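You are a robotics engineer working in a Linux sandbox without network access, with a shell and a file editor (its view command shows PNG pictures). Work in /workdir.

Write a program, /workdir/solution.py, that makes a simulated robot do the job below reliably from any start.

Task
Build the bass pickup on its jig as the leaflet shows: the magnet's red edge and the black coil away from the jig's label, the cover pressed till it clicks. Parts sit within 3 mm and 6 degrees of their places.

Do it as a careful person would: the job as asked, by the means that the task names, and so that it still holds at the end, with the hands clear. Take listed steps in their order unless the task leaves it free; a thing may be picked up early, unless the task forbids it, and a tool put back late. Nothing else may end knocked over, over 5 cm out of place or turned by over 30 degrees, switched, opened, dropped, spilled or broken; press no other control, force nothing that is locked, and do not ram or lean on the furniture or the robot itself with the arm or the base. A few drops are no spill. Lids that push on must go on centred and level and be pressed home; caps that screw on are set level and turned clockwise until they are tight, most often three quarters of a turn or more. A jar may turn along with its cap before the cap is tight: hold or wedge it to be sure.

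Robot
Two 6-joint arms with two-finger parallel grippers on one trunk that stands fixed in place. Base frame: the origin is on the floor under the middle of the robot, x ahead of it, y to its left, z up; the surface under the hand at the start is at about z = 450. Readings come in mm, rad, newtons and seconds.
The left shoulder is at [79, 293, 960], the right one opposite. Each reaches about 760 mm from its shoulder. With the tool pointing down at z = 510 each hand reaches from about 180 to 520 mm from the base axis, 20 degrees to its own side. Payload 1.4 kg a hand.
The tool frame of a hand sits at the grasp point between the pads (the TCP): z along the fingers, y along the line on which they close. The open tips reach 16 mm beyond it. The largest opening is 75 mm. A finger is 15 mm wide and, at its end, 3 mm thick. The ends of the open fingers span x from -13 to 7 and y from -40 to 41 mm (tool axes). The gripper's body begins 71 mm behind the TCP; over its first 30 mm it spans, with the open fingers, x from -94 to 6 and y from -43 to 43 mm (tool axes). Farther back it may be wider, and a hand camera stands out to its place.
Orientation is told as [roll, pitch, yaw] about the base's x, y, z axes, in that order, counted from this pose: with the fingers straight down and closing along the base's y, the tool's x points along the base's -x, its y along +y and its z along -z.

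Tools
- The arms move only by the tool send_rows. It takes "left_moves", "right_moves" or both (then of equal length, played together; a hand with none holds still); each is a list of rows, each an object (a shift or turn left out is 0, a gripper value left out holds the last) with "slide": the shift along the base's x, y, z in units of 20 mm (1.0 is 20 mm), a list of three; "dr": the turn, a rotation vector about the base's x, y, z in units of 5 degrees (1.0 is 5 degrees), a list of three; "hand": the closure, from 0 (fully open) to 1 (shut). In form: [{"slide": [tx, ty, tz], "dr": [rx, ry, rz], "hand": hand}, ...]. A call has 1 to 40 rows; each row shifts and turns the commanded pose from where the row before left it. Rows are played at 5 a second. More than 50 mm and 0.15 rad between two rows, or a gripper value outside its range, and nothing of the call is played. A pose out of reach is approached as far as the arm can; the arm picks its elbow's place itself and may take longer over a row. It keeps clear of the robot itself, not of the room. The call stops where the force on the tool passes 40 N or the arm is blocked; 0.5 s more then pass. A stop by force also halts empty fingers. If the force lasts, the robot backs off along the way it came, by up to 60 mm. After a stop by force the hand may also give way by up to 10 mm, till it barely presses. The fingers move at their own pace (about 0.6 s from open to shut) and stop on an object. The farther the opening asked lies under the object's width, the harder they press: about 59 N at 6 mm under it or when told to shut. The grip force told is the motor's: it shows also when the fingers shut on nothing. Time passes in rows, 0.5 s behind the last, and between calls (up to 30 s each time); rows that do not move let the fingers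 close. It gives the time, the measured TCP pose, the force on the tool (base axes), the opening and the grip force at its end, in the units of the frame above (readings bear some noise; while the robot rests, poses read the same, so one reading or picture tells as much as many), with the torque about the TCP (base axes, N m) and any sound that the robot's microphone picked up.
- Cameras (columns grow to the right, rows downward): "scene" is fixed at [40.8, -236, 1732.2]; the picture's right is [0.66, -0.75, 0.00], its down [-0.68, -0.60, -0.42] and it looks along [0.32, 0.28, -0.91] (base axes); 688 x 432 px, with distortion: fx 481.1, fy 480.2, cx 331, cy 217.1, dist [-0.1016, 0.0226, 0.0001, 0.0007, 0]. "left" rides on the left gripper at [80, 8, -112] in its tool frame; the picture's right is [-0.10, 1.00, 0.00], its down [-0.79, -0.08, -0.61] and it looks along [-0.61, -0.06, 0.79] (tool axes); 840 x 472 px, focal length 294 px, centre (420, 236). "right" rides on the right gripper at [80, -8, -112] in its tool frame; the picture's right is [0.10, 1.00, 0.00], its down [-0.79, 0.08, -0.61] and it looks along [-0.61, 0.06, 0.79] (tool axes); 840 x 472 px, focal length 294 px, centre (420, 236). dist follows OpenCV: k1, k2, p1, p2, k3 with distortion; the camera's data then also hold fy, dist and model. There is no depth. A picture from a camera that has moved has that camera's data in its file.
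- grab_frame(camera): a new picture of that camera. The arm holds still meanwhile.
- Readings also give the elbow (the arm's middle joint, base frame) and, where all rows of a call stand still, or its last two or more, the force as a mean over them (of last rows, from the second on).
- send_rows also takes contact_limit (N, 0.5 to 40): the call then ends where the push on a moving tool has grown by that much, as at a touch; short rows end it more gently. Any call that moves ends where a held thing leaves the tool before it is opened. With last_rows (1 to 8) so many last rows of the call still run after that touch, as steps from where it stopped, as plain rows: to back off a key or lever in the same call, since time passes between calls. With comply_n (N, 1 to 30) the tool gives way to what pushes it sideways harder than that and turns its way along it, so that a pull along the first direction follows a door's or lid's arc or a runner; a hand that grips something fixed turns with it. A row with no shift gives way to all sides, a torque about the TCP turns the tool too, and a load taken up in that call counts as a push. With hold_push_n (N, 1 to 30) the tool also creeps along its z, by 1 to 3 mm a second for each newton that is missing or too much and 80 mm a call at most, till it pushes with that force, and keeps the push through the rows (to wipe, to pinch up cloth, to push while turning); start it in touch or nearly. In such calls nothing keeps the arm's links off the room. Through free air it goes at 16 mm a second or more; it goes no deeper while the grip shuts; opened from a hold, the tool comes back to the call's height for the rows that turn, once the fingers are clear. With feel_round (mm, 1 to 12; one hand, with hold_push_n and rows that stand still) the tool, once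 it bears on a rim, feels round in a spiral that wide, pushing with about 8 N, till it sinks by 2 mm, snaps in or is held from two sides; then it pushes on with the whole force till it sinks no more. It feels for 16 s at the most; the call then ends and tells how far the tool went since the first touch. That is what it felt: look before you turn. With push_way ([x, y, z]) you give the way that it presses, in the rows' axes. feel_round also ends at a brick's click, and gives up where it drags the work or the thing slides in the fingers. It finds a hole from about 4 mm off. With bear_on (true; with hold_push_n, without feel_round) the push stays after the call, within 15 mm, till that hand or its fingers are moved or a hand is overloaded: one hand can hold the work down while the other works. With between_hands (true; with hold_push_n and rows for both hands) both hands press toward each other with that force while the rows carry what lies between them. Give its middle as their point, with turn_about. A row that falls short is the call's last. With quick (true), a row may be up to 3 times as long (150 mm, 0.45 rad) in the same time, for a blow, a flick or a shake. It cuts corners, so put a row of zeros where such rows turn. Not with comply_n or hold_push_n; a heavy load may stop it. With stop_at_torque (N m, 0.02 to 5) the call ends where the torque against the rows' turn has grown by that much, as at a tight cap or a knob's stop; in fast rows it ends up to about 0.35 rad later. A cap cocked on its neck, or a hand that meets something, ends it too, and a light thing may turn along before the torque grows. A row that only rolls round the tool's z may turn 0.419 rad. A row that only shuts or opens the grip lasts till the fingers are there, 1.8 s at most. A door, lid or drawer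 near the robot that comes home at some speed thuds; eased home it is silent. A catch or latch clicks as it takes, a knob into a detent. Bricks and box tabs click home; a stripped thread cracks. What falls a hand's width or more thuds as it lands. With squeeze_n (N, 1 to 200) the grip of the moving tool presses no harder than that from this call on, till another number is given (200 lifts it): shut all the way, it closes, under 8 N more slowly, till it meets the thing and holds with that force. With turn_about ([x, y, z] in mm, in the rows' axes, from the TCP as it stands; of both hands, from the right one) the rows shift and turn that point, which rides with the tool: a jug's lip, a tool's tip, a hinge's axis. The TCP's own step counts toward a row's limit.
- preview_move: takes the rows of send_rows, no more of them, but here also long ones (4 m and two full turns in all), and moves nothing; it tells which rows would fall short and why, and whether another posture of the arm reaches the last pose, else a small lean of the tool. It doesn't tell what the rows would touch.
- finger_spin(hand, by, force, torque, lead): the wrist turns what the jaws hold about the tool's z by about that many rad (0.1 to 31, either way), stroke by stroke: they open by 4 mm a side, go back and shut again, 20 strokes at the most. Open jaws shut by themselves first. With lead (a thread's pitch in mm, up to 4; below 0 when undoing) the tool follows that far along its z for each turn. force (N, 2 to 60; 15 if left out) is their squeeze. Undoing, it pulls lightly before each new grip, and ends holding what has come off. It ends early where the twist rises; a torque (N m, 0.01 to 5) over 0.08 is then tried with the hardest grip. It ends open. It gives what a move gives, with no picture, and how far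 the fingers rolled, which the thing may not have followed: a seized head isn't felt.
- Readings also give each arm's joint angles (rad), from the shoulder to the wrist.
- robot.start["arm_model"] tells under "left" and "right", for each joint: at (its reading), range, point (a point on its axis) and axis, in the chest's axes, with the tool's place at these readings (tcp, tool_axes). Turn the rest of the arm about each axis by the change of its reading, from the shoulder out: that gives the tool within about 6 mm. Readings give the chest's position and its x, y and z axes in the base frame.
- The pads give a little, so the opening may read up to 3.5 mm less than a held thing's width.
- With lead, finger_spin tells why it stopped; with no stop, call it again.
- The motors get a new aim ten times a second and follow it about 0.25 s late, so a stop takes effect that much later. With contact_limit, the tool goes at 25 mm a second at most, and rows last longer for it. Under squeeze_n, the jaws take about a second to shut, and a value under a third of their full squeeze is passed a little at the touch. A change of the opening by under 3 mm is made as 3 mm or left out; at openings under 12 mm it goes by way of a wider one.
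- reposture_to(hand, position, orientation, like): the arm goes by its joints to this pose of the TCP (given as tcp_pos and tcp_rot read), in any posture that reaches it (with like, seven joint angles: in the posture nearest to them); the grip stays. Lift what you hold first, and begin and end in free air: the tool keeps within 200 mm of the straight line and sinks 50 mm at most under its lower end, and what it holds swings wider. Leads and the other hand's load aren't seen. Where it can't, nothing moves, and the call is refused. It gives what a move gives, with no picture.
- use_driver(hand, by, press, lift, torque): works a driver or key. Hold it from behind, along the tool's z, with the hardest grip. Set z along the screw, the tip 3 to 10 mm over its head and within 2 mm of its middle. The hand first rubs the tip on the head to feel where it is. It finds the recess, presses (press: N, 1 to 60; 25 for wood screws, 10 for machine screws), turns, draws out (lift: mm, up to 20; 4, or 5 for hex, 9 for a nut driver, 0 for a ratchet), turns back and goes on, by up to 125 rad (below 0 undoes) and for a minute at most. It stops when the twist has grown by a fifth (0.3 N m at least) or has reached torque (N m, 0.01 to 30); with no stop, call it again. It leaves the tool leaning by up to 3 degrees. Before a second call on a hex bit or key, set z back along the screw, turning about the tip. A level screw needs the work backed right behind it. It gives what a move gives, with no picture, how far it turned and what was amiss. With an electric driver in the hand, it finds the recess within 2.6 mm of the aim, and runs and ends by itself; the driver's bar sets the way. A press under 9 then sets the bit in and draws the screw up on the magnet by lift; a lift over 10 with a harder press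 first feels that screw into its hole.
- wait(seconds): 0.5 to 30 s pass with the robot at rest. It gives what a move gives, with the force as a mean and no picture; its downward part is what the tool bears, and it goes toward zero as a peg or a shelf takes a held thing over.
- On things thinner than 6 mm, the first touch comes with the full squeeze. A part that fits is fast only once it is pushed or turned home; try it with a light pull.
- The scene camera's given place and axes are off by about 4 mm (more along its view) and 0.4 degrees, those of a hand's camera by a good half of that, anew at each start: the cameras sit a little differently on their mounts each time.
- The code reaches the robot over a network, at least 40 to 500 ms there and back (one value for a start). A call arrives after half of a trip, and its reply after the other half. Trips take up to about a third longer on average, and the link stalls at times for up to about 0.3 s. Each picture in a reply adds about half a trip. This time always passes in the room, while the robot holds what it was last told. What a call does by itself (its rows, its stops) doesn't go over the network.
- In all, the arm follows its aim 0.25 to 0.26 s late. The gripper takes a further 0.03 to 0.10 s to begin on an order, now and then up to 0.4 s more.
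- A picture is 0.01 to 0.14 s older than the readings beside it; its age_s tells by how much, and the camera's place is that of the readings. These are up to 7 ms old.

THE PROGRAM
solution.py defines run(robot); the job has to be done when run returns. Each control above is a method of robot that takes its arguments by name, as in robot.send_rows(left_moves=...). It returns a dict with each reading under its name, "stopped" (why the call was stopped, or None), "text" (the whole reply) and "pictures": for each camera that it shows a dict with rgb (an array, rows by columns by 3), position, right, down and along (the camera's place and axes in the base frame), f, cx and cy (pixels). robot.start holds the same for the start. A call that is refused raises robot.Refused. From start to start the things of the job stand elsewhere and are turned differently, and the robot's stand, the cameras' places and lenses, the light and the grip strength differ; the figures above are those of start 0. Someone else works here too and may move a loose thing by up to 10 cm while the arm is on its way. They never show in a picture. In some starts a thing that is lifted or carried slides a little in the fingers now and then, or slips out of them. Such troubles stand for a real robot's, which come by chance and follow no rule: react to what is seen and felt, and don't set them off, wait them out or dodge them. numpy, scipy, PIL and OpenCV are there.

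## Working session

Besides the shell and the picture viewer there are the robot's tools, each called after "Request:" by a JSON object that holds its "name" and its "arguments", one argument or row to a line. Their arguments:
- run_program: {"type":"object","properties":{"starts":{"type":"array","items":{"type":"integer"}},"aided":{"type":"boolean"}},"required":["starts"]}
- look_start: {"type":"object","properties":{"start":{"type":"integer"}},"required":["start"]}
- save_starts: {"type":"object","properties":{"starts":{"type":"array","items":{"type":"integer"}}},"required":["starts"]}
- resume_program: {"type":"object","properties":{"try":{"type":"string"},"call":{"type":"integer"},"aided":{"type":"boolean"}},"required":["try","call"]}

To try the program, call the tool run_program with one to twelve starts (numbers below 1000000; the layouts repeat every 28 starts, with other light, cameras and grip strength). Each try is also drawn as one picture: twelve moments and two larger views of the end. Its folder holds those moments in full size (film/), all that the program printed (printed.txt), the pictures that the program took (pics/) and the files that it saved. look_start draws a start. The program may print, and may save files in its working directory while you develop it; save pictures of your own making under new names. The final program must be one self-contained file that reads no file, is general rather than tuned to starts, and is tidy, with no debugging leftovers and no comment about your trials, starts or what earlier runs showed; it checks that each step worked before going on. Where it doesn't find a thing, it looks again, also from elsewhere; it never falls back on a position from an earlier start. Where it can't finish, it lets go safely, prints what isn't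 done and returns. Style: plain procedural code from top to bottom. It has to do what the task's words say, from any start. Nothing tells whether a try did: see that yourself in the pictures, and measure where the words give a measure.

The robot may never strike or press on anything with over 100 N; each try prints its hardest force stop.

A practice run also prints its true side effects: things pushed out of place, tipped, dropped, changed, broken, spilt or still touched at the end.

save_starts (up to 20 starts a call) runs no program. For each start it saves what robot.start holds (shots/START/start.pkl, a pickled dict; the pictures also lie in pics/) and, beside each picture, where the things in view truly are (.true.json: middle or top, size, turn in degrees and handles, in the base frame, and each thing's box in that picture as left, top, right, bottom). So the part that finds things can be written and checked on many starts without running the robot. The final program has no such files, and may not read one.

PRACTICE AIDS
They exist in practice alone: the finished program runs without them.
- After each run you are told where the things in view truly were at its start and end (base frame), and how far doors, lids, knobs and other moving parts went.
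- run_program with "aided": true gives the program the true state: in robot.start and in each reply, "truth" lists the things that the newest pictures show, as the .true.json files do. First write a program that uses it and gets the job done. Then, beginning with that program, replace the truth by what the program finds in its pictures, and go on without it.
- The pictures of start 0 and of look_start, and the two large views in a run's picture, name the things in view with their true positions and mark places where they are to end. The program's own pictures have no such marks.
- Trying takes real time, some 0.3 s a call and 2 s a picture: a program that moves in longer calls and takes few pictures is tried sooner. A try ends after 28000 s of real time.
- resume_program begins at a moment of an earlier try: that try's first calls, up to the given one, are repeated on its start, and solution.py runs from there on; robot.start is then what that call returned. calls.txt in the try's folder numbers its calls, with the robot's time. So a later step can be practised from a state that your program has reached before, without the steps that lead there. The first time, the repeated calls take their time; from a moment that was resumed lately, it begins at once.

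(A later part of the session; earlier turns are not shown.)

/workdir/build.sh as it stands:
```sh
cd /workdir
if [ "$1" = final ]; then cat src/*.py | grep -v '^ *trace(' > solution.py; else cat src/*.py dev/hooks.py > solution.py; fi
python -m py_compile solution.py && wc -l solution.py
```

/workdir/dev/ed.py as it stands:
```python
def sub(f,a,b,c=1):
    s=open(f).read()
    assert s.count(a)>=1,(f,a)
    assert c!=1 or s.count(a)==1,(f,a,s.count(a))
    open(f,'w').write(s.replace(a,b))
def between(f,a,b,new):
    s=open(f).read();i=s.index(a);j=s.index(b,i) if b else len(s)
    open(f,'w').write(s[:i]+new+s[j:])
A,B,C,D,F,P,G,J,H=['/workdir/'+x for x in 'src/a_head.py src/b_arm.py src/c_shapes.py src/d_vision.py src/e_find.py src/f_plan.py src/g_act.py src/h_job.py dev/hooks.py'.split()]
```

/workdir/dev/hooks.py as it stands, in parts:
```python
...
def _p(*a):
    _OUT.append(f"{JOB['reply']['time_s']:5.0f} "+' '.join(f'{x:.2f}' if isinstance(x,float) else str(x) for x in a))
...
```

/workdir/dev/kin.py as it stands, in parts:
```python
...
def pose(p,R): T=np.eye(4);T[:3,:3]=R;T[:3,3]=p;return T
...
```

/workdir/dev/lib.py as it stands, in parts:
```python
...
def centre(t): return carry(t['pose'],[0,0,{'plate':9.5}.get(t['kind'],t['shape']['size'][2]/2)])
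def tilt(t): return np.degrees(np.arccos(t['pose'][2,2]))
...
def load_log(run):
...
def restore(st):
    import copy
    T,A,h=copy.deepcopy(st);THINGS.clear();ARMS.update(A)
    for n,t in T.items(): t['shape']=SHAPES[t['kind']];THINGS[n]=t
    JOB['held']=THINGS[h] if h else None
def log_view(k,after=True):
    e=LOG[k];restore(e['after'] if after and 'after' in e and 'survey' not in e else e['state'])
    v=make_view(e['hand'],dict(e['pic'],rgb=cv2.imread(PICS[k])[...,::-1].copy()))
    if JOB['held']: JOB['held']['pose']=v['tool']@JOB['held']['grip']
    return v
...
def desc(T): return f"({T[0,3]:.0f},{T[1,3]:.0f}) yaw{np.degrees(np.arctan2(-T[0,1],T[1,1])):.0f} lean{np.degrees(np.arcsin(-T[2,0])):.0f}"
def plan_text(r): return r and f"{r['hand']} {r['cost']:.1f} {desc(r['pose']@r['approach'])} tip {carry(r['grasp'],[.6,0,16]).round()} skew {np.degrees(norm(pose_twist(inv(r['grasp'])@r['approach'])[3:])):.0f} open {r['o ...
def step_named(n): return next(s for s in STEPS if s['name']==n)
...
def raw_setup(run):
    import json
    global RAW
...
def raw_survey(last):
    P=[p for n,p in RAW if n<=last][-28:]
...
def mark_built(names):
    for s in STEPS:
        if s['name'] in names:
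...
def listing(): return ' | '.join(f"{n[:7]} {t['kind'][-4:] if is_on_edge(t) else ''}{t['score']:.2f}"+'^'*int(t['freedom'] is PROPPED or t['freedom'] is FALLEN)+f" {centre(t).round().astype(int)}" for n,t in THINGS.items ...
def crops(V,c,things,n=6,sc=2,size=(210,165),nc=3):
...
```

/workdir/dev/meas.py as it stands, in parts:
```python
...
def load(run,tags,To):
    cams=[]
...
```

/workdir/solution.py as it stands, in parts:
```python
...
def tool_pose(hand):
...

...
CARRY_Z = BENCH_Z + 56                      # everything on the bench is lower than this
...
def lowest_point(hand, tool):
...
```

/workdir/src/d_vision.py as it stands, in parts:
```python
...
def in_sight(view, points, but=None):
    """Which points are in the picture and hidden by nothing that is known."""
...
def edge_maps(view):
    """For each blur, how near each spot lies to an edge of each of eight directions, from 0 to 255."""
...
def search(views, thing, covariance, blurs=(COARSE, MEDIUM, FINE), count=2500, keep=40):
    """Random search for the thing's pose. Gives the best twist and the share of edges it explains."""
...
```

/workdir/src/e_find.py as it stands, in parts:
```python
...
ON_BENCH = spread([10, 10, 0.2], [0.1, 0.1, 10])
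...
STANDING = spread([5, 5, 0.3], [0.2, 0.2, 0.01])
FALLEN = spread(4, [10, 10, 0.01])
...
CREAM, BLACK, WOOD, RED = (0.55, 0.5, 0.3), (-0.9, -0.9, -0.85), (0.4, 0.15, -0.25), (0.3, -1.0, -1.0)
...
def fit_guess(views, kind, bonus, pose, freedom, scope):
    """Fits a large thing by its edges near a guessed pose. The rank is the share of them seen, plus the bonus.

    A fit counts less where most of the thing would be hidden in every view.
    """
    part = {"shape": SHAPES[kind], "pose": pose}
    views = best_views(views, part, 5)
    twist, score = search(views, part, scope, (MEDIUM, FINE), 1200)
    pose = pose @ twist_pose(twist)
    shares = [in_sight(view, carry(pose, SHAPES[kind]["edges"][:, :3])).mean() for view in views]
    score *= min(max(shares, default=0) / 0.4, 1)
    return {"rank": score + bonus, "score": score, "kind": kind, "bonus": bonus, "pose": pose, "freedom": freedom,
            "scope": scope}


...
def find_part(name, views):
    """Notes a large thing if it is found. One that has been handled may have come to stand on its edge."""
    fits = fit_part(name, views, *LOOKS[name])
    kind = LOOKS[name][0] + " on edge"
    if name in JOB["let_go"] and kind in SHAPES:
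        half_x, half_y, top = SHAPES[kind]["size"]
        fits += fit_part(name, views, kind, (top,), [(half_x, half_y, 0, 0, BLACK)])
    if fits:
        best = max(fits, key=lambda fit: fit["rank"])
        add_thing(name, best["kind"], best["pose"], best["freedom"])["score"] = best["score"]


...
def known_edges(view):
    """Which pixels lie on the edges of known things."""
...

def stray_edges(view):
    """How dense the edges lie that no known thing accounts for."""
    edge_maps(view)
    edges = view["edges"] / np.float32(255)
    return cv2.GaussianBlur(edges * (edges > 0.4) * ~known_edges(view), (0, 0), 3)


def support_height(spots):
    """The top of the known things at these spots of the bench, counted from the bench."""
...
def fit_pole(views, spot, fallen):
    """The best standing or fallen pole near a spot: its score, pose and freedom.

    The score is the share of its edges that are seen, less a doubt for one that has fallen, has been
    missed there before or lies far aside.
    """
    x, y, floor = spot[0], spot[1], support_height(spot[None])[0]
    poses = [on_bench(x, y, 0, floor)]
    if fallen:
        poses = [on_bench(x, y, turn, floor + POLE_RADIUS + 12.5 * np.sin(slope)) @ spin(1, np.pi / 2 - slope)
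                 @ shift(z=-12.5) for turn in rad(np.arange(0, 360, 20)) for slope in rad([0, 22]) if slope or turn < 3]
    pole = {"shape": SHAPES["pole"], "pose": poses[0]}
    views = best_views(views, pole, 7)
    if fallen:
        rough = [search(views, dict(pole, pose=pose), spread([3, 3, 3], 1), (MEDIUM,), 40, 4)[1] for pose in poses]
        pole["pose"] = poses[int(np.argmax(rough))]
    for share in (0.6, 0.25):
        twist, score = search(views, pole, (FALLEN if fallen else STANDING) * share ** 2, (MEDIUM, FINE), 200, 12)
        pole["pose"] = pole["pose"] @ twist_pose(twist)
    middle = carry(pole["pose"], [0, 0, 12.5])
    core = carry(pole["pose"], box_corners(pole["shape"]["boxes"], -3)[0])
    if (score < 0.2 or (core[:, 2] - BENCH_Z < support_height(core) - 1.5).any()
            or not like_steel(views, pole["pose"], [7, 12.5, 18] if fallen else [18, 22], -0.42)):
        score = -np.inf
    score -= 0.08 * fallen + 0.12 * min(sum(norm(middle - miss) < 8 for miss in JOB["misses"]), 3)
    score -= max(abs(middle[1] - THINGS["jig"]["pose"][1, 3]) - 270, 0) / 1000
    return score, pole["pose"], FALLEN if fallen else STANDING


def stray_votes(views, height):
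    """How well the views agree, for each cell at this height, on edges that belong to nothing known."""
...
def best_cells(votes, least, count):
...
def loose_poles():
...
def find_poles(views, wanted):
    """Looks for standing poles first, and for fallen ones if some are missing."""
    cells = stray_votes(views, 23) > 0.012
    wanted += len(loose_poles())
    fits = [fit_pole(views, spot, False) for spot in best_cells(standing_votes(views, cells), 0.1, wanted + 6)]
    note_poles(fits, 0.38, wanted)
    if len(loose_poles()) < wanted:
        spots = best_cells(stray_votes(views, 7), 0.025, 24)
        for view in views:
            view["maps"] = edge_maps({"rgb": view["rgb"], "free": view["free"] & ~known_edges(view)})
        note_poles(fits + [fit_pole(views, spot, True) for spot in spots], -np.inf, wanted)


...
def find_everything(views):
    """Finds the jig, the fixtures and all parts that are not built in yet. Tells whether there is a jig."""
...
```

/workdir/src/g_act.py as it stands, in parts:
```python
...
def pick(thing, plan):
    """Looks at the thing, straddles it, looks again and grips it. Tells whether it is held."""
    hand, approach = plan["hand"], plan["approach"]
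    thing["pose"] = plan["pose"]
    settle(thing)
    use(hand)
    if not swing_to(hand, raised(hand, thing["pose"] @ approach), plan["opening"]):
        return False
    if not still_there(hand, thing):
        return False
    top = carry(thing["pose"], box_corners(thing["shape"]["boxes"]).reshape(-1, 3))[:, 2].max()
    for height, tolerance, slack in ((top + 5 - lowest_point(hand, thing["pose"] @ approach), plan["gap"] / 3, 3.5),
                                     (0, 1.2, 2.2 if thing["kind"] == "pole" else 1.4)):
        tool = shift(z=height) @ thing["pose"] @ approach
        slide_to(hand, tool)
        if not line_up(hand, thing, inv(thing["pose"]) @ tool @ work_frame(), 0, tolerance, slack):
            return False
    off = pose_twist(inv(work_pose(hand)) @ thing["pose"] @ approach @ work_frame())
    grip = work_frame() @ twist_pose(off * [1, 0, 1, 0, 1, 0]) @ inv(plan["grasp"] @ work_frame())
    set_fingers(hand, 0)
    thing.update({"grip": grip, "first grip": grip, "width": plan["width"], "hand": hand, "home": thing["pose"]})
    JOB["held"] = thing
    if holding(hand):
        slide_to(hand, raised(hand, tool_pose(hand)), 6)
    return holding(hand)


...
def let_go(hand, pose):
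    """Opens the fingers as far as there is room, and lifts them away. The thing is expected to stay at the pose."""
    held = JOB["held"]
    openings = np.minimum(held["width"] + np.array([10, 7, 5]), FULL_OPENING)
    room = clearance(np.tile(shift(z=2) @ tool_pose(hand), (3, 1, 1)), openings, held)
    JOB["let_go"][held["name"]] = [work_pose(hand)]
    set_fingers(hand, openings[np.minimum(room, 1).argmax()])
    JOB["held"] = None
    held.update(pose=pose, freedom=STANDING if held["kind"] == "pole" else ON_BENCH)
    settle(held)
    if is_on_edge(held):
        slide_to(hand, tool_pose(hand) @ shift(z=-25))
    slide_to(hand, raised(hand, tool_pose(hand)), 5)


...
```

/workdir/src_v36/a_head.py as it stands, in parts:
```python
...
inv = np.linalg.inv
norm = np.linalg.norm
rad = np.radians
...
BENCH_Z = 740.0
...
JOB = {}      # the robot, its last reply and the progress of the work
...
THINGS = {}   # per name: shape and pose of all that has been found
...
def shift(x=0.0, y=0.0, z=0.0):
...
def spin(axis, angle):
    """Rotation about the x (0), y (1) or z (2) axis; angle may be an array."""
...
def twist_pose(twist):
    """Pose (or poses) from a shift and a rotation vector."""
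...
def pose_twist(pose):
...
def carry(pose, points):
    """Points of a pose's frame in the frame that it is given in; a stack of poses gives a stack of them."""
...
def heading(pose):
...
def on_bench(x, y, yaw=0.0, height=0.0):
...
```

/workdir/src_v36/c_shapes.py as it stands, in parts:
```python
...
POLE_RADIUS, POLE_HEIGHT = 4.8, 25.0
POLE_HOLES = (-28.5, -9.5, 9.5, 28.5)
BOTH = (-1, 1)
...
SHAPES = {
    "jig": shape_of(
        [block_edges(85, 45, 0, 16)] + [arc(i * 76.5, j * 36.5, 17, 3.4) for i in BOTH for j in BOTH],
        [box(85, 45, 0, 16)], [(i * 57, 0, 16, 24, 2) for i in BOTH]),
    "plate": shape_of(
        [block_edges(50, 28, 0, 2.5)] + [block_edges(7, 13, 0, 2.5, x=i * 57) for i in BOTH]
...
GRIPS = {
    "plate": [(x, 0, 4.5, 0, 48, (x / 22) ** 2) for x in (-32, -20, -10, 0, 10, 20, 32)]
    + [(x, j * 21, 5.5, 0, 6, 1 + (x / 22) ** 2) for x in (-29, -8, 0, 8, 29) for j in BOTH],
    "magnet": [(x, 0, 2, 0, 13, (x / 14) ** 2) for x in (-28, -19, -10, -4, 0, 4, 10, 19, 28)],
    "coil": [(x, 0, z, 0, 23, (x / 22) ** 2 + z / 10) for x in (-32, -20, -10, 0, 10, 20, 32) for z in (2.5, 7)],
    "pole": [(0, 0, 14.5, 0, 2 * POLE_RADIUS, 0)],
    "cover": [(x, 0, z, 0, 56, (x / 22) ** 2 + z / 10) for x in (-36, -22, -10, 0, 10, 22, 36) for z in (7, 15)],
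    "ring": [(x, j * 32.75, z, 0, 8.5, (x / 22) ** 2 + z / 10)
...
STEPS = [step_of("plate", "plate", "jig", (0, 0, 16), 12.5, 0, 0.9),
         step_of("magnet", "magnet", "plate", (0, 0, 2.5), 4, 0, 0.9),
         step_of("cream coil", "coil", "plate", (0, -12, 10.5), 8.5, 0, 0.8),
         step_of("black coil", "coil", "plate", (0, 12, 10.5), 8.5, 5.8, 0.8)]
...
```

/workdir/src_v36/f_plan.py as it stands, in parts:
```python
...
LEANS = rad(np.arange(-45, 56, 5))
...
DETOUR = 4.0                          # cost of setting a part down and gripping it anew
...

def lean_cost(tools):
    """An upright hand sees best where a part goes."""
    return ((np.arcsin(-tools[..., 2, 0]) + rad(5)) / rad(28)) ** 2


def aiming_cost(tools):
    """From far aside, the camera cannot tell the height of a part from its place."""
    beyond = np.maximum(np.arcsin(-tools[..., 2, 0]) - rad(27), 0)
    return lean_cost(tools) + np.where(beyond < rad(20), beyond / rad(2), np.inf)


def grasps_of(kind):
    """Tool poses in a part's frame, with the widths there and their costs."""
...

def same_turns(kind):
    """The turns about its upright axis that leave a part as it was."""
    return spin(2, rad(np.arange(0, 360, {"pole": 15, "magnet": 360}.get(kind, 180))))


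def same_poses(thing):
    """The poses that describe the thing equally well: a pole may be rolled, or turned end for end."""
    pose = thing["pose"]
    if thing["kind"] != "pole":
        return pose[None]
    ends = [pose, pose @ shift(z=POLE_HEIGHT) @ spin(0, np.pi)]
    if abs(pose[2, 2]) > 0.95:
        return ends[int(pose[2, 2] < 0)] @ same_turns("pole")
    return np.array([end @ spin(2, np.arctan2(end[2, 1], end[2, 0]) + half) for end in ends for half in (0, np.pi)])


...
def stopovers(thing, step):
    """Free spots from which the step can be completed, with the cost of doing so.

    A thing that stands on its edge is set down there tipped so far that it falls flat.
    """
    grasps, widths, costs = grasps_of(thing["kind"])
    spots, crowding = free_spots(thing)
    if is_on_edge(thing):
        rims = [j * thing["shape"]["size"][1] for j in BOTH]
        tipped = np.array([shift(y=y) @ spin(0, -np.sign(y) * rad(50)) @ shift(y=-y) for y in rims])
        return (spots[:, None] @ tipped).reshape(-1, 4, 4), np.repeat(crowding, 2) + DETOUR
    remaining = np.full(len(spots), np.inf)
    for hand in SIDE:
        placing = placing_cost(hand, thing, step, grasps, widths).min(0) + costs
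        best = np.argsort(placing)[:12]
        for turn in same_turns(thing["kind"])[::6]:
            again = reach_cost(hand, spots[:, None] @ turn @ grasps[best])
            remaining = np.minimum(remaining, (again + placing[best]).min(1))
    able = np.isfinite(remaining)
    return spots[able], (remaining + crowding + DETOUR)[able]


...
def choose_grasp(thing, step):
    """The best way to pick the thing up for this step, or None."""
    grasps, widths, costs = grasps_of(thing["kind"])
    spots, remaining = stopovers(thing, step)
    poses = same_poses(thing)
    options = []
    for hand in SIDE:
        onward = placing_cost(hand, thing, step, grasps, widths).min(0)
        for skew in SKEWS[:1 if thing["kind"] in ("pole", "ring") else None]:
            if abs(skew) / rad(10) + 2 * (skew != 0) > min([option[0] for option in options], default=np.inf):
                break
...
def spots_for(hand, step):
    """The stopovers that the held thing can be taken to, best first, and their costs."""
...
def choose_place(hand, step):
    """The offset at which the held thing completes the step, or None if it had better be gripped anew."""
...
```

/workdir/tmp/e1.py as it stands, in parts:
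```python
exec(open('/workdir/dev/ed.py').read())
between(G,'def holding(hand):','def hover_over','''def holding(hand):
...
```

```bash
cd /workdir; cat > tmp/t106.py <<'EOF'
exec(open('/workdir/dev/lib.py').read())
raw_setup('036_start106')
restore(pickle.load(open('tmp/s106.pkl','rb')))
mark_built(['plate','magnet'])
here=on_bench(446,-100,rad(-91),58);back=pose_twist(inv(here)@on_bench(307,-86,rad(-93),58));length=norm(back[:3])+1
JOB['let_go']={'plate':[THINGS['plate']['pose']],'magnet':[THINGS['magnet']['pose']],'cream coil':here@twist_pose(np.outer(np.arange(0, min(length, 100), 22) / length, back))}
_fp=fit_part
def fit_part(name,views,kind,heights,patches):
    t0=time.time()
    r=_fp(name,views,kind,heights,patches)
    if name in('cream coil','cover'):
        for f in sorted(r,key=lambda f:-f['rank'])[:4]: print('  ',name,kind,round(f['rank'],2),round(f['score'],2),f['pose'][:3,3].round(),np.degrees(heading(f['pose'])).round(),tilt(f).round(),round(time.time()-t0,1))
    return r
for last in (194,262,320):
    V=raw_survey(last);find_everything(V);print(last,listing())
    if 'cream coil' in THINGS: print(plan_text(choose_grasp(THINGS['cream coil'],step_named('cream coil'))))
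crops(V,(385,-80,769),[t for t in THINGS.values() if t['loose']])
EOF
time python tmp/t106.py
```

```text
   cover cover 0.93 0.56 [ 396. -117.  740.] 92.0 0.0 6.2
   cover cover 0.91 0.56 [ 396. -117.  740.] 91.0 0.0 6.2
   cover cover 0.91 0.56 [ 396. -117.  740.] 92.0 0.0 6.2
   cover cover 0.86 0.56 [ 396. -117.  740.] 91.0 1.0 6.2
   cream coil coil 0.96 0.71 [385. -77. 763.] -85.0 1.0 8.7
   cream coil coil 0.95 0.7 [386. -76. 763.] -85.0 1.0 8.7
   cream coil coil 0.95 0.7 [386. -77. 763.] -85.0 1.0 8.7
   cream coil coil 0.95 0.7 [385. -77. 763.] -84.0 0.0 8.7
   cream coil coil on edge 0.93 0.68 [ 379. -118.  729.] -88.0 19.0 10.0
   cream coil coil on edge 0.89 0.66 [ 380. -116.  727.] -87.0 21.0 10.0
   cream coil coil on edge 0.89 0.66 [ 378. -110.  729.] -87.0 18.0 10.0
   cream coil coil on edge 0.85 0.62 [ 435. -109.  757.] -81.0 37.0 10.0
194 rest 0.78 [346  -4 744] | cover 0.56 [ 396 -117  752] | ring 0.83 [ 563 -103  746] | black c 0.68 [ 475 -271  746] | cream c 0.71^ [386 -76 769] | pole 1 0.55 [662  93 752] | pole 2 0.54 [ 640 -123  753] | pole 3 0.53 [ 334 -198  752] | pole 4 0.53 [520 141 753] | pole 5 0.52 [ 297 -182  753] | pole 6 0.52 [609  77 752] | pole 7 0.49 [581 164 752] | pole 8 0.42 [417 117 753]Traceback (most recent call last):
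  File "/workdir/tmp/t106.py", line 16, in <module>
    if 'cream coil' in THINGS: print(plan_text(choose_grasp(THINGS['cream coil'],step_named('cream coil'))))
                                               ~~~~~~~~~~~~^^^^^^^^^^^^^^^^^^^^^^^^^^^^^^^^^^^^^^^^^^^^^^^
  File "/workdir/src/f_plan.py", line 213, in choose_grasp
    if np.isfinite(cost) and within_reach(plan["hand"], plan["pose"] @ plan["approach"], plan["opening"]):
                             ~~~~~~~~~~~~^^^^^^^^^^^^^^^^^^^^^^^^^^^^^^^^^^^^^^^^^^^^^^^^^^^^^^^^^^^^^^^^
  File "/workdir/src/f_plan.py", line 173, in within_reach
    use(hand)
    ~~~^^^^^^
  File "/workdir/src/g_act.py", line 51, in use
    park(other)
    ~~~~^^^^^^^
  File "/workdir/src/g_act.py", line 44, in park
    swing_to(hand, hand_pose(270, SIDE[hand] * 420, 970, 0, 0), FULL_OPENING)
    ~~~~~~~~^^^^^^^^^^^^^^^^^^^^^^^^^^^^^^^^^^^^^^^^^^^^^^^^^^^^^^^^^^^^^^^^^
  File "/workdir/src/g_act.py", line 40, in swing_to
    return follow(hand, np.where(np.isnan(higher).any(1)[:, None], path, higher), opening)
  File "/workdir/src/b_arm.py", line 236, in follow
    return play(hand, commands + [commands[-1]] * 2 + [(commands[-1] + arm["rest"]) / 2, arm["rest"]], opening)
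  File "/workdir/src/b_arm.py", line 215, in play
    reply = JOB["robot"].send_rows(**{hand + "_moves": rows})
            ^^^^^^^^^^^^^^^^^^^^^^
AttributeError: 'FakeRobot' object has no attribute 'send_rows'

real	0m57.581s
user	1m0.429s
sys	0m1.360s
```

```bash
cd /workdir; cat > tmp/e2.py <<'EOF'
exec(open('/workdir/dev/ed.py').read())
sub(F,'''    A fit counts less where most of the thing would be hidden in every view.
''','''    A part counts the less, the more of it would be sunk into the bench or into known things.
''')
sub(F,'''    shares = [in_sight(view, carry(pose, SHAPES[kind]["edges"][:, :3])).mean() for view in views]
    score *= min(max(shares, default=0) / 0.4, 1)
''','''    points = carry(pose, SHAPES[kind]["edges"][:, :3])
    if kind in GRIPS:
        score *= 1 - (points[:, 2] - BENCH_Z < support_height(points) - 4).mean()
''')
EOF
python tmp/e2.py; sed -i 's/^_fp=fit_part/within_reach=lambda *a:True\n_fp=fit_part/' tmp/t106.py; time python tmp/t106.py
```

```text
   cover cover 0.93 0.56 [ 396. -117.  740.] 92.0 0.0 5.3
   cover cover 0.91 0.56 [ 396. -117.  740.] 91.0 0.0 5.3
   cover cover 0.91 0.56 [ 396. -117.  740.] 92.0 0.0 5.3
   cover cover 0.86 0.56 [ 396. -117.  740.] 91.0 1.0 5.3
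   cream coil coil 0.96 0.71 [385. -77. 763.] -85.0 1.0 9.2
   cream coil coil 0.95 0.7 [386. -76. 763.] -85.0 1.0 9.2
   cream coil coil 0.95 0.7 [386. -77. 763.] -85.0 1.0 9.2
   cream coil coil 0.95 0.7 [385. -77. 763.] -84.0 0.0 9.2
   cream coil coil on edge 0.81 0.56 [434. -92. 760.] -91.0 33.0 11.3
   cream coil coil on edge 0.79 0.54 [ 434. -106.  759.] -81.0 35.0 11.3
   cream coil coil on edge 0.77 0.54 [433. -95. 761.] -83.0 34.0 11.3
   cream coil coil on edge 0.76 0.53 [ 435. -109.  757.] -81.0 37.0 11.3
194 rest 0.78 [346  -4 744] | cover 0.56 [ 396 -117  752] | ring 0.83 [ 563 -103  746] | black c 0.68 [ 475 -271  746] | cream c 0.71^ [386 -76 769] | pole 1 0.55 [662  93 752] | pole 2 0.54 [ 640 -123  753] | pole 3 0.53 [ 334 -198  752] | pole 4 0.53 [520 141 753] | pole 5 0.52 [ 297 -182  753] | pole 6 0.52 [609  77 752] | pole 7 0.49 [581 164 752] | pole 8 0.42 [417 117 753]
right 1.6 (387,-86) yaw95 lean-0 tip [10.  0.  7.] skew 0 open 41
   cover cover 0.91 0.54 [ 396. -117.  740.] 92.0 0.0 5.9
   cover cover 0.91 0.55 [ 396. -117.  740.] 92.0 0.0 5.9
   cover cover 0.88 0.53 [ 396. -117.  740.] 92.0 0.0 5.9
   cover cover 0.84 0.53 [ 396. -116.  740.] 92.0 1.0 5.9
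   cream coil coil 0.96 0.71 [386. -77. 763.] -84.0 1.0 10.5
   cream coil coil 0.96 0.71 [386. -77. 763.] -85.0 1.0 10.5
   cream coil coil 0.96 0.71 [386. -77. 763.] -85.0 1.0 10.5
   cream coil coil 0.95 0.7 [386. -77. 763.] -85.0 1.0 10.5
   cream coil coil on edge 0.86 0.61 [457. -99. 752.] -92.0 34.0 9.8
   cream coil coil on edge 0.84 0.59 [439. -96. 751.] -90.0 30.0 9.8
   cream coil coil on edge 0.79 0.54 [439. -91. 751.] -91.0 30.0 9.8
   cream coil coil on edge 0.76 0.51 [ 372. -100.  750.] -85.0 19.0 9.8
262 rest 0.78 [346  -4 744] | cover 0.54 [ 396 -117  752] | ring 0.80 [ 563 -103  746] | black c 0.68 [ 475 -271  746] | cream c 0.71^ [386 -76 769] | pole 1 0.57 [662  93 752] | pole 2 0.55 [ 297 -182  753] | pole 3 0.54 [ 334 -198  753] | pole 4 0.53 [ 640 -123  752] | pole 5 0.52 [581 164 752] | pole 6 0.52 [609  77 752] | pole 7 0.50 [417 117 753] | pole 8 0.50 [520 141 752]
right 1.6 (387,-86) yaw95 lean-0 tip [10.  0.  7.] skew 0 open 41
   cover cover 0.91 0.54 [ 396. -117.  740.] 92.0 0.0 5.4
   cover cover 0.9 0.55 [ 396. -117.  740.] 92.0 0.0 5.4
   cover cover 0.9 0.55 [ 396. -117.  740.] 92.0 0.0 5.4
   cover cover 0.84 0.55 [ 396. -117.  740.] 92.0 1.0 5.4
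   cream coil coil 0.97 0.72 [386. -77. 763.] -85.0 1.0 8.9
   cream coil coil 0.96 0.71 [386. -77. 763.] -85.0 0.0 8.9
   cream coil coil 0.95 0.7 [386. -77. 763.] -84.0 1.0 8.9
   cream coil coil 0.95 0.7 [385. -77. 763.] -85.0 1.0 8.9
   cream coil coil on edge 0.76 0.51 [438. -86. 754.] -90.0 33.0 11.5
   cream coil coil on edge 0.72 0.47 [ 373. -106.  746.] -84.0 22.0 11.5
   cream coil coil on edge 0.7 0.47 [ 440. -105.  752.] -92.0 35.0 11.5
   cream coil coil on edge 0.69 0.46 [440. -93. 751.] -91.0 33.0 11.5
320 rest 0.78 [346  -4 744] | cover 0.54 [ 396 -117  752] | ring 0.84 [ 563 -103  746] | black c 0.70 [ 475 -271  746] | cream c 0.72^ [386 -76 769] | pole 1 0.56 [661  93 752] | pole 2 0.53 [ 297 -182  752] | pole 3 0.53 [581 164 753] | pole 4 0.53 [609  77 752] | pole 5 0.52 [ 334 -198  752] | pole 6 0.52 [ 640 -123  752] | pole 7 0.51 [520 141 752] | pole 8 0.50 [417 117 753]
right 1.5 (387,-86) yaw95 lean-0 tip [10.  0.  2.] skew 0 open 41
real	2m50.340s
user	2m59.944s
sys	0m3.250s
```

```bash
cd /workdir; grep -l -E "EDGE" runs/0*/out.txt | tr '\n' ' '; echo; grep -l -E "LOST" runs/0[23]*/out.txt | tr '\n' ' '; echo; grep -l -E "FALLEN" runs/0[23]*/out.txt | tr '\n' ' '; grep -h -E "SURVEY#([3-9][0-9]|[0-9]{3})|LOST|EDGE|TIPPED" $(grep -l -E "EDGE" runs/03*/out.txt) | sed 's/pole [0-9]:[0-9.]*//g' | cut -c1-160
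```

```text
runs/035_start27/out.txt 
runs/022_start21/out.txt runs/022_start3/out.txt runs/022_start6/out.txt runs/027_start14/out.txt runs/027_start5/out.txt runs/030_start16/out.txt runs/030_start25/out.txt runs/031_start25/out.txt runs/033_start49/out.txt runs/034_start59/out.txt runs/034_start66/out.txt runs/035_start2/out.txt runs/035_start27/out.txt 
runs/027_start1/out.txt runs/027_start16/out.txt runs/027_start19/out.txt runs/030_start15/out.txt runs/030_start16/out.txt runs/030_start8/out.txt runs/032_start49/out.txt runs/033_start29/out.txt runs/033_start44/out.txt runs/033_start49/out.txt   371 TIPPED cream coil 7 [ 443.23 -155.02  756.02]
  508 SURVEY#85 True cover:0.82 ring:0.82 black c:0.79 rest:0.81 cream c:0.77        
  664 SURVEY#114 True rest:0.81 cover:0.80 ring:0.87 black c:0.79 cream c:0.74        
  718  LOST cream coil 0.00 [440.18 -48.78 797.86]
  844 SURVEY#147 True rest:0.81 cover:0.78 ring:0.81 black c:0.76 cream c:0.72        
  844 PLAN cream coil EDGE none
```

```bash
cd /workdir; for r in 035_start27 035_start2 033_start49 034_start59 034_start66 031_start25 030_start16 030_start25; do echo == $r; grep -E "SURVEY#([3-9][0-9]|[0-9]{3})|LOST|EDGE|TIPPED|FALLEN|Exit|pick False" runs/$r/out.txt | sed 's/pole [0-9]:[0-9.]*//g' | cut -c1-160; done; ls runs | grep 035
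```

```text
== 035_start27
  371 TIPPED cream coil 7 [ 443.23 -155.02  756.02]
  508 SURVEY#85 True cover:0.82 ring:0.82 black c:0.79 rest:0.81 cream c:0.77        
  538  pick False open 41.40 off 
  664 SURVEY#114 True rest:0.81 cover:0.80 ring:0.87 black c:0.79 cream c:0.74        
  718  LOST cream coil 0.00 [440.18 -48.78 797.86]
  844 SURVEY#147 True rest:0.81 cover:0.78 ring:0.81 black c:0.76 cream c:0.72        
  844 PLAN cream coil EDGE none
    if JOB['reply']['time_s']>3000 or JOB['setbacks']>3: raise SystemExit('capped')
SystemExit: capped
== 035_start2
  194  LOST plate 0.00 [316.8  243.99 771.97]
  194  pick False open 0.00 off 
  327 SURVEY#60 True rest:0.80 cover:0.77 ring:0.83 cream c:0.68 black c:0.78 magnet:0.87 plate:0.73^        
  386  LOST plate 0.00 [379.55 205.21 806.66]
  512 SURVEY#92 True rest:0.80 cover:0.76 ring:0.81 cream c:0.68 black c:0.76 magnet:0.84 plate:0.74^        
  641 TIPPED magnet 10 [ 372.79 -153.86  753.16]
  781 SURVEY#136 True rest:0.80 cover:0.79 ring:0.80 cream c:0.68 black c:0.75 magnet:0.88        
    if r and step['name']==_target(): raise SystemExit('recovered')
SystemExit: recovered
== 033_start49
  907 PLAN pole 8 FALLEN left 3.30 (351,82) yaw-92 lean42 tip [ 0.  0. 15.] skew 0.00 open 28
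 1168  LOST ring 0.00 [556.03 -61.43 773.73]
 1168  pick False open 0.00 off 
 1304 SURVEY#210 True rest:0.80 ring:0.82
== 034_start59
  191  LOST plate 0.00 [552.3  161.52 789.94]
  191  pick False open 0.00 off 
  313 SURVEY#60 True rest:0.77 cover:0.78 ring:0.77 cream c:0.66 black c:0.71 magnet:0.82 plate:0.69^        
  407  pick False open 31.10 off 
  530 SURVEY#100 True rest:0.77 cover:0.80 ring:0.77 cream c:0.64 black c:0.70 magnet:0.78        
== 034_start66
 1106  LOST ring 0.00 [464.38  53.31 792.85]
 1232 SURVEY#212 True rest:0.79 ring:0.87
== 031_start25
 1084  LOST ring 0.00 [475.77   5.72 793.06]
 1084  pick False open 0.00 off 
 1221 SURVEY#199 True rest:0.78 ring:0.83
== 030_start16
  285  LOST magnet 0.00 [ 565.66 -120.78  792.07]
  415 SURVEY#75 True cover:0.70 ring:0.82 cream c:0.67 rest:0.79 magnet:0.80        ^
  727 SURVEY#129 True rest:0.79 cover:0.73 ring:0.82 black c:0.72        ^
 1421 PLAN pole 8 FALLEN right 3.74 (337,118) yaw6 lean48 tip [ 0.  0. 14.] skew 0.00 open 28
== 030_start25
  336  LOST cream coil 0.00 [ 397.23 -163.28  768.58]
  336  pick False open 0.00 off 
  477 SURVEY#80 True cover:0.76 ring:0.83 black c:0.70 rest:0.78 cream c:0.75        
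 1993  pick False open 27.90 off 
 2126 SURVEY#545 True rest:0.78 cover:0.80 ring:0.81   ^
    if JOB['reply']['time_s']>3000 or JOB['setbacks']>3: raise SystemExit('capped')
SystemExit: capped
035_start0
035_start13
035_start17
035_start18
035_start2
035_start20
035_start27
035_start6
```

```bash
cd /workdir; cat > tmp/e3.py <<'EOF'
exec(open('/workdir/dev/ed.py').read())
# masked views
sub(F,'''        fits += fit_part(name, views, kind, (top,), [(half_x, half_y, 0, 0, BLACK)])''',
'''        fits += fit_part(name, without_known_edges(views), kind, (top,), [(half_x, half_y, 0, 0, BLACK)])''')
sub(F,'''def stray_edges(view):''','''def without_known_edges(views):
    """Copies of the views in which a search overlooks the edges of known things."""
    return [dict(view, maps=edge_maps({"rgb": view["rgb"], "free": view["free"] & ~known_edges(view)}))
            for view in views]


def stray_edges(view):''')
sub(F,'''        spots = best_cells(stray_votes(views, 7), 0.025, 24)
        for view in views:
            view["maps"] = edge_maps({"rgb": view["rgb"], "free": view["free"] & ~known_edges(view)})
''','''        spots, views = best_cells(stray_votes(views, 7), 0.025, 24), without_known_edges(views)
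''')
# far aside
sub(F,'''    if (score < 0.2 or (core''','''    score -= max(abs(middle[1] - THINGS["jig"]["pose"][1, 3]) - 285, 0) / 300
    if (score < 0.2 or (core''')
sub(F,'''    score -= max(abs(middle[1] - THINGS["jig"]["pose"][1, 3]) - 270, 0) / 1000
''','')
sub(F,'''less a doubt for one that has fallen, has been
    missed there before or lies far aside.''','''less a doubt for one that lies far aside, has
    fallen or has been missed there before.''')
# fallen poles
sub(C,'''POLE_HOLES = (-28.5''','''LYING = shift(-POLE_HEIGHT / 2, 0, POLE_RADIUS) @ spin(1, np.pi / 2)   # a fallen pole, from the spot beneath it
POLE_HOLES = (-28.5''')
sub(C,'''    "cover": [(x, 0, z, 0, 56''','''    "fallen pole": [(x, 0, 2, 0, 2 * POLE_RADIUS, 2) for x in (-7, 0, 7)]
    + [(0, y, 2, np.pi / 2, POLE_HEIGHT, 3) for y in (-2.5, 0, 2.5)],
    "cover": [(x, 0, z, 0, 56''')
sub(P,'''def lean_cost(tools):
    """An upright hand sees best where a part goes."""
    return ((np.arcsin(-tools[..., 2, 0]) + rad(5)) / rad(28)) ** 2
''','''def lean_of(tools):
    return np.arcsin(np.clip(-tools[..., 2, 0], -1, 1))


def lean_cost(tools):
    """An upright hand sees best where a part goes."""
    return ((lean_of(tools) + rad(5)) / rad(28)) ** 2
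''')
sub(P,'np.maximum(np.arcsin(-tools[..., 2, 0]) - rad(27), 0)','np.maximum(lean_of(tools) - rad(27), 0)')
sub(P,'''def same_turns(kind):''','''def has_fallen(thing):
    return thing["kind"] == "pole" and abs(thing["pose"][2, 2]) < 0.95


def grasps_for(thing):
    """The grasps of the thing's kind. A fallen pole can also be taken from above, to be laid down elsewhere."""
    grasps, widths, costs = grasps_of(thing["kind"])
    if not has_fallen(thing):
        return grasps, widths, costs
    more = grasps_of("fallen pole")
    return np.vstack([grasps, inv(LYING) @ more[0]]), np.r_[widths, more[1]], np.r_[costs, more[2]]


def same_turns(kind):''')
sub(P,'''    if abs(pose[2, 2]) > 0.95:
''','''    if not has_fallen(thing):
''')
sub(P,'''    remaining = np.full(len(spots), np.inf)
''','''    if thing["freedom"] is FALLEN:
        spots, crowding = np.vstack([spots, spots @ LYING]), np.r_[crowding, crowding + DETOUR]
    remaining = np.full(len(spots), np.inf)
''')
sub(P,'best = np.argsort(placing)[:12]','best = np.argsort(placing)[:len(LEANS)]')
sub(P,'''    """The best way to pick the thing up for this step, or None."""
    grasps, widths, costs = grasps_of(thing["kind"])''','''    """The best way to pick the thing up for this step, or None."""
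    grasps, widths, costs = grasps_for(thing)''')
sub(G,'2.2 if thing["kind"] == "pole" else 1.4','2.2 if thing["freedom"] is STANDING else 1.4')
sub(G,'''    held.update(pose=pose, freedom=STANDING if held["kind"] == "pole" else ON_BENCH)
''','''    held["pose"] = pose
    held["freedom"] = FALLEN if has_fallen(held) else STANDING if held["kind"] == "pole" else ON_BENCH
''')
EOF
python tmp/e3.py
cat > tmp/t117.py <<'EOF'
exec(open('/workdir/dev/lib.py').read())
raw_setup('036_start117')
st,bare=pickle.load(open('tmp/s117_680.pkl','rb'));restore(st);JOB['bare']=bare
within_reach=lambda *a:True
print(listing())
for t in loose_poles():
    if has_fallen(t):
        t['freedom']=FALLEN
        t0=time.time();r=choose_grasp(t,STEPS[11]);print(t['name'],centre(t),r and desc(r['pose']@r['approach']),plan_text(r),time.time()-t0)
        if r:
            t.update(grip=inv(r['grasp']),width=r['width']);JOB['held']=t
            print(choose_place(r['hand'],STEPS[11]))
            s,c=spots_for(r['hand'],STEPS[11]);print(c[:5],s[0],desc(s[0]@r['grasp']))
            JOB['held']=None;t['pose']=s[0]
            r=choose_grasp(t,STEPS[11]);print(t['name'],centre(t),r and desc(r['pose']@r['approach']),plan_text(r),time.time()-t0)
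EOF
python tmp/t117.py
```

```text
cover 0.75 [294 -62 752] | ring 0.79 [583  25 745] | rest 0.82 [343  99 744] | pole 1 0.33 [514 -92 744]
pole 1 [514.34 -92.12 743.72] (507,-105) yaw62 lean50 right 14.9 (507,-105) yaw62 lean50 tip [-1.  2. 12.] skew 0 open 37 2.263530731201172
None
[10.62 10.62 10.66 10.66 10.67] [[  -0.     -0.5    -0.87  530.83]
 [   0.     -0.87    0.5  -156.25]
 [  -1.      0.      0.    744.8 ]
 [   0.      0.      0.      1.  ]] (513,-162) yaw60 lean50
pole 1 [ 520.  -150.   744.8] (508,-143) yaw-30 lean50 right 3.3 (508,-143) yaw-30 lean50 tip [ 0.  0. 14.] skew 0 open 28 7.263825178146362
```

```bash
cd /workdir; cat > tmp/reg.py <<'EOF'
exec(open('/workdir/dev/lib.py').read())
import re
cv2.setNumThreads(1)
for run in sys.argv[1:]:
    for l in open(f'/workdir/runs/{run}/out.txt'):
        m=re.search(r'SURVEY#(\d+)',l)
        if not m: continue
        last=int(m[1])
        L,_=load_log(run);V=[log_view(k,False) for k in range(last-27,last+1)]
        JOB.update(L[last].get('job',{'let_go':{}}));JOB['let_go']={n:np.reshape(p,(-1,4,4)) for n,p in JOB['let_go'].items()};find_everything(V)
        old=L[last]['after'][0]
        d={n:round(float(norm(t['pose'][:3,3]-old[n]['pose'][:3,3])),1) if n in old else 'new' for n,t in THINGS.items() if t['kind']!='pole'}
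        oldp=[carry(t['pose'],[0,0,12.5]) for t in old.values() if t['kind']=='pole' and t['loose']]
        P=[(t['score'],min([norm(centre(t)-o) for o in oldp],default=99),has_fallen(t)) for t in loose_poles()]
        print(run,last,'diff',{n:x for n,x in d.items() if x=='new' or x>2},'gone',[n for n in old if n not in THINGS and 'pole' not in n],
              [f"{n}:{t['kind']}:{t['score']:.2f}/{old[n]['score']:.2f}" for n,t in THINGS.items() if t['loose'] and n in JOB['let_go'] and n in old and t['kind']!='pole'],len(P),len(oldp),' '.join(f"{s:.2f}"+'^'*int(f)+(f'({e:.0f})' if e>2 else '') for s,e,f in P),flush=True)
EOF
(python tmp/reg.py $(cd runs; ls -d 033_* 035_start27 035_start2 030_start16) > tmp/reg1.txt 2>&1 &) ; timeout 570 python tmp/reg.py $(cd runs; ls -d 034_* 030_start25 027_start1 027_start16) > tmp/reg2.txt 2>&1; cat tmp/reg1.txt tmp/reg2.txt
```

```text
030_start16 27 diff {} gone [] [] 8 8 0.55 0.50 0.48 0.47 0.46 0.45 0.45(30) 0.32^(4)
030_start16 75 diff {'black coil': 'new'} gone [] ['magnet:magnet:0.80/0.80'] 8 8 0.54 0.51 0.51 0.46 0.45 0.45 0.41 0.34^
030_start16 129 diff {} gone [] [] 8 8 0.51 0.45 0.45 0.44 0.43 0.43 0.43 0.35^
033_start27 27 diff {} gone [] [] 8 8 0.59 0.58 0.57 0.53 0.50 0.48 0.48 0.47
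033_start29 27 diff {} gone [] [] 8 8 0.55 0.54 0.54 0.53 0.51 0.48 0.47 0.34^
033_start37 27 diff {} gone [] [] 8 8 0.58 0.52 0.52 0.50 0.47 0.46 0.43 0.38
033_start39 27 diff {} gone [] [] 8 8 0.58 0.54 0.52 0.52 0.51 0.50 0.49 0.44
033_start40 27 diff {} gone [] [] 8 8 0.54 0.51 0.51 0.50 0.47 0.45 0.42 0.39
027_start1 27 diff {} gone [] [] 8 8 0.51 0.51 0.50 0.50 0.45 0.44 0.44 0.28^
027_start1 70 diff {} gone [] [] 8 8 0.53 0.52 0.49 0.48 0.47 0.45 0.42 0.30^
027_start1 199 diff {} gone [] [] 1 1 0.42
027_start16 27 diff {'magnet': 'new'} gone [] [] 8 8 0.53 0.50 0.49 0.48 0.46 0.46 0.45 0.30^(2)
027_start16 66 diff {'black coil': 'new'} gone [] [] 8 8 0.50 0.46 0.46 0.45 0.44 0.44 0.43 0.36^(5)
027_start16 118 diff {'magnet': 3.5} gone [] ['magnet:magnet:0.78/0.54'] 8 8 0.49 0.47 0.47 0.45 0.44 0.41 0.39 0.35^
027_start16 232 diff {} gone [] [] 6 6 0.50 0.48 0.47 0.45 0.43 0.32^
027_start16 338 diff {'cover': 171.6} gone [] [] 0 0 
```

```bash
cd /workdir; pkill -f reg.py; cat tmp/reg1.txt | tail -n +9; grep -E "SURVEY|LOST" runs/027_start16/out.txt | cut -c1-150; cat > dev/drop_test.py <<'EOF'


# ======== dev test: let parts fall during the carry, then let the job recover
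STEPS[:]=[s for s in STEPS if s['kind']!='pole' or 'hole 2' in s['name']]
class _Proxy:
    def __init__(s,r): s.r=r
    def __getattr__(s,n): return getattr(s.r,n)
    def send_rows(s,**k):
        if not (_FL.get('armed') and JOB['held']): return s.r.send_rows(**k)
        (key,rows),=k.items()
        if len(rows)<8 or lowest_point(JOB['held']['hand'],tool_pose(JOB['held']['hand']))<CARRY_Z-8: return s.r.send_rows(**k)
        _FL['armed']=False;i=int(_FL['rng'].integers(1,len(rows)-3))
        rows[i]['hand']=float(np.clip(1-(JOB['held']['width']+10)/75,0,1))
        s.r.send_rows(**{key:rows[:i+3]})
        _p('DROPPED',JOB['held']['name'],i,len(rows))
        return dict(s.r.send_rows(**{key:[{'hand':1.0}]*5}),stopped='dropped')
_place=place
def place(hand,offset,step):
    if step['name'] in _FL['todo']: _FL['todo'].remove(step['name']);_FL['armed']=True
    r=_place(hand,offset,step);_FL['armed']=False
    return r
_setup=set_up
def set_up(robot):
    _FL['rng']=np.random.default_rng(int(abs(robot.start['left_tcp_pos'][0])*10+abs(robot.start['right_tcp_pos'][1])*1000))
    _FL['todo']=[STEPS[k]['name'] for k in _FL['rng'].choice(len(STEPS),3,replace=False)]
    _setup(_Proxy(robot))
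EOF
sh build.sh && cat dev/drop_test.py >> solution.py && python -m py_compile solution.py
```

```text
033_start40 97 diff {} gone [] ['black coil:coil:0.72/0.72'] 8 8 0.54 0.53 0.52 0.50 0.46 0.45 0.40 0.38
  134 SURVEY#27 True cover:0.69 ring:0.76 cream c:0.63 black c:0.67 plate:0.77^ pole 1:0.54 pole 2:0.51 pole 3:0.51 pole 4:0.46 pole 5:0.45 pole 6:0.4
  351 SURVEY#66 True cover:0.70 ring:0.81 cream c:0.65 magnet:0.81 rest:0.78 pole 1:0.50 pole 2:0.49 pole 3:0.46 pole 4:0.46 pole 5:0.45 pole 6:0.40 p
  711 SURVEY#118 True rest:0.78 magnet:0.54 cover:0.73 ring:0.79 cream c:0.66 black c:0.73 pole 1:0.48 pole 2:0.47 pole 3:0.47 pole 4:0.46 pole 5:0.45
 1418 SURVEY#232 True rest:0.78 cover:0.77 ring:0.81 pole 1:0.49 pole 2:0.47 pole 3:0.46 pole 4:0.45 pole 5:0.43 pole 6:0.41^
 2036 SURVEY#338 True rest:0.78 cover:0.59 ring:0.80
 2381 SURVEY#381 True rest:0.78 cover:0.51 ring:0.81
 2541 SURVEY#410 True rest:0.78 cover:0.49 ring:0.78
2099 solution.py
```

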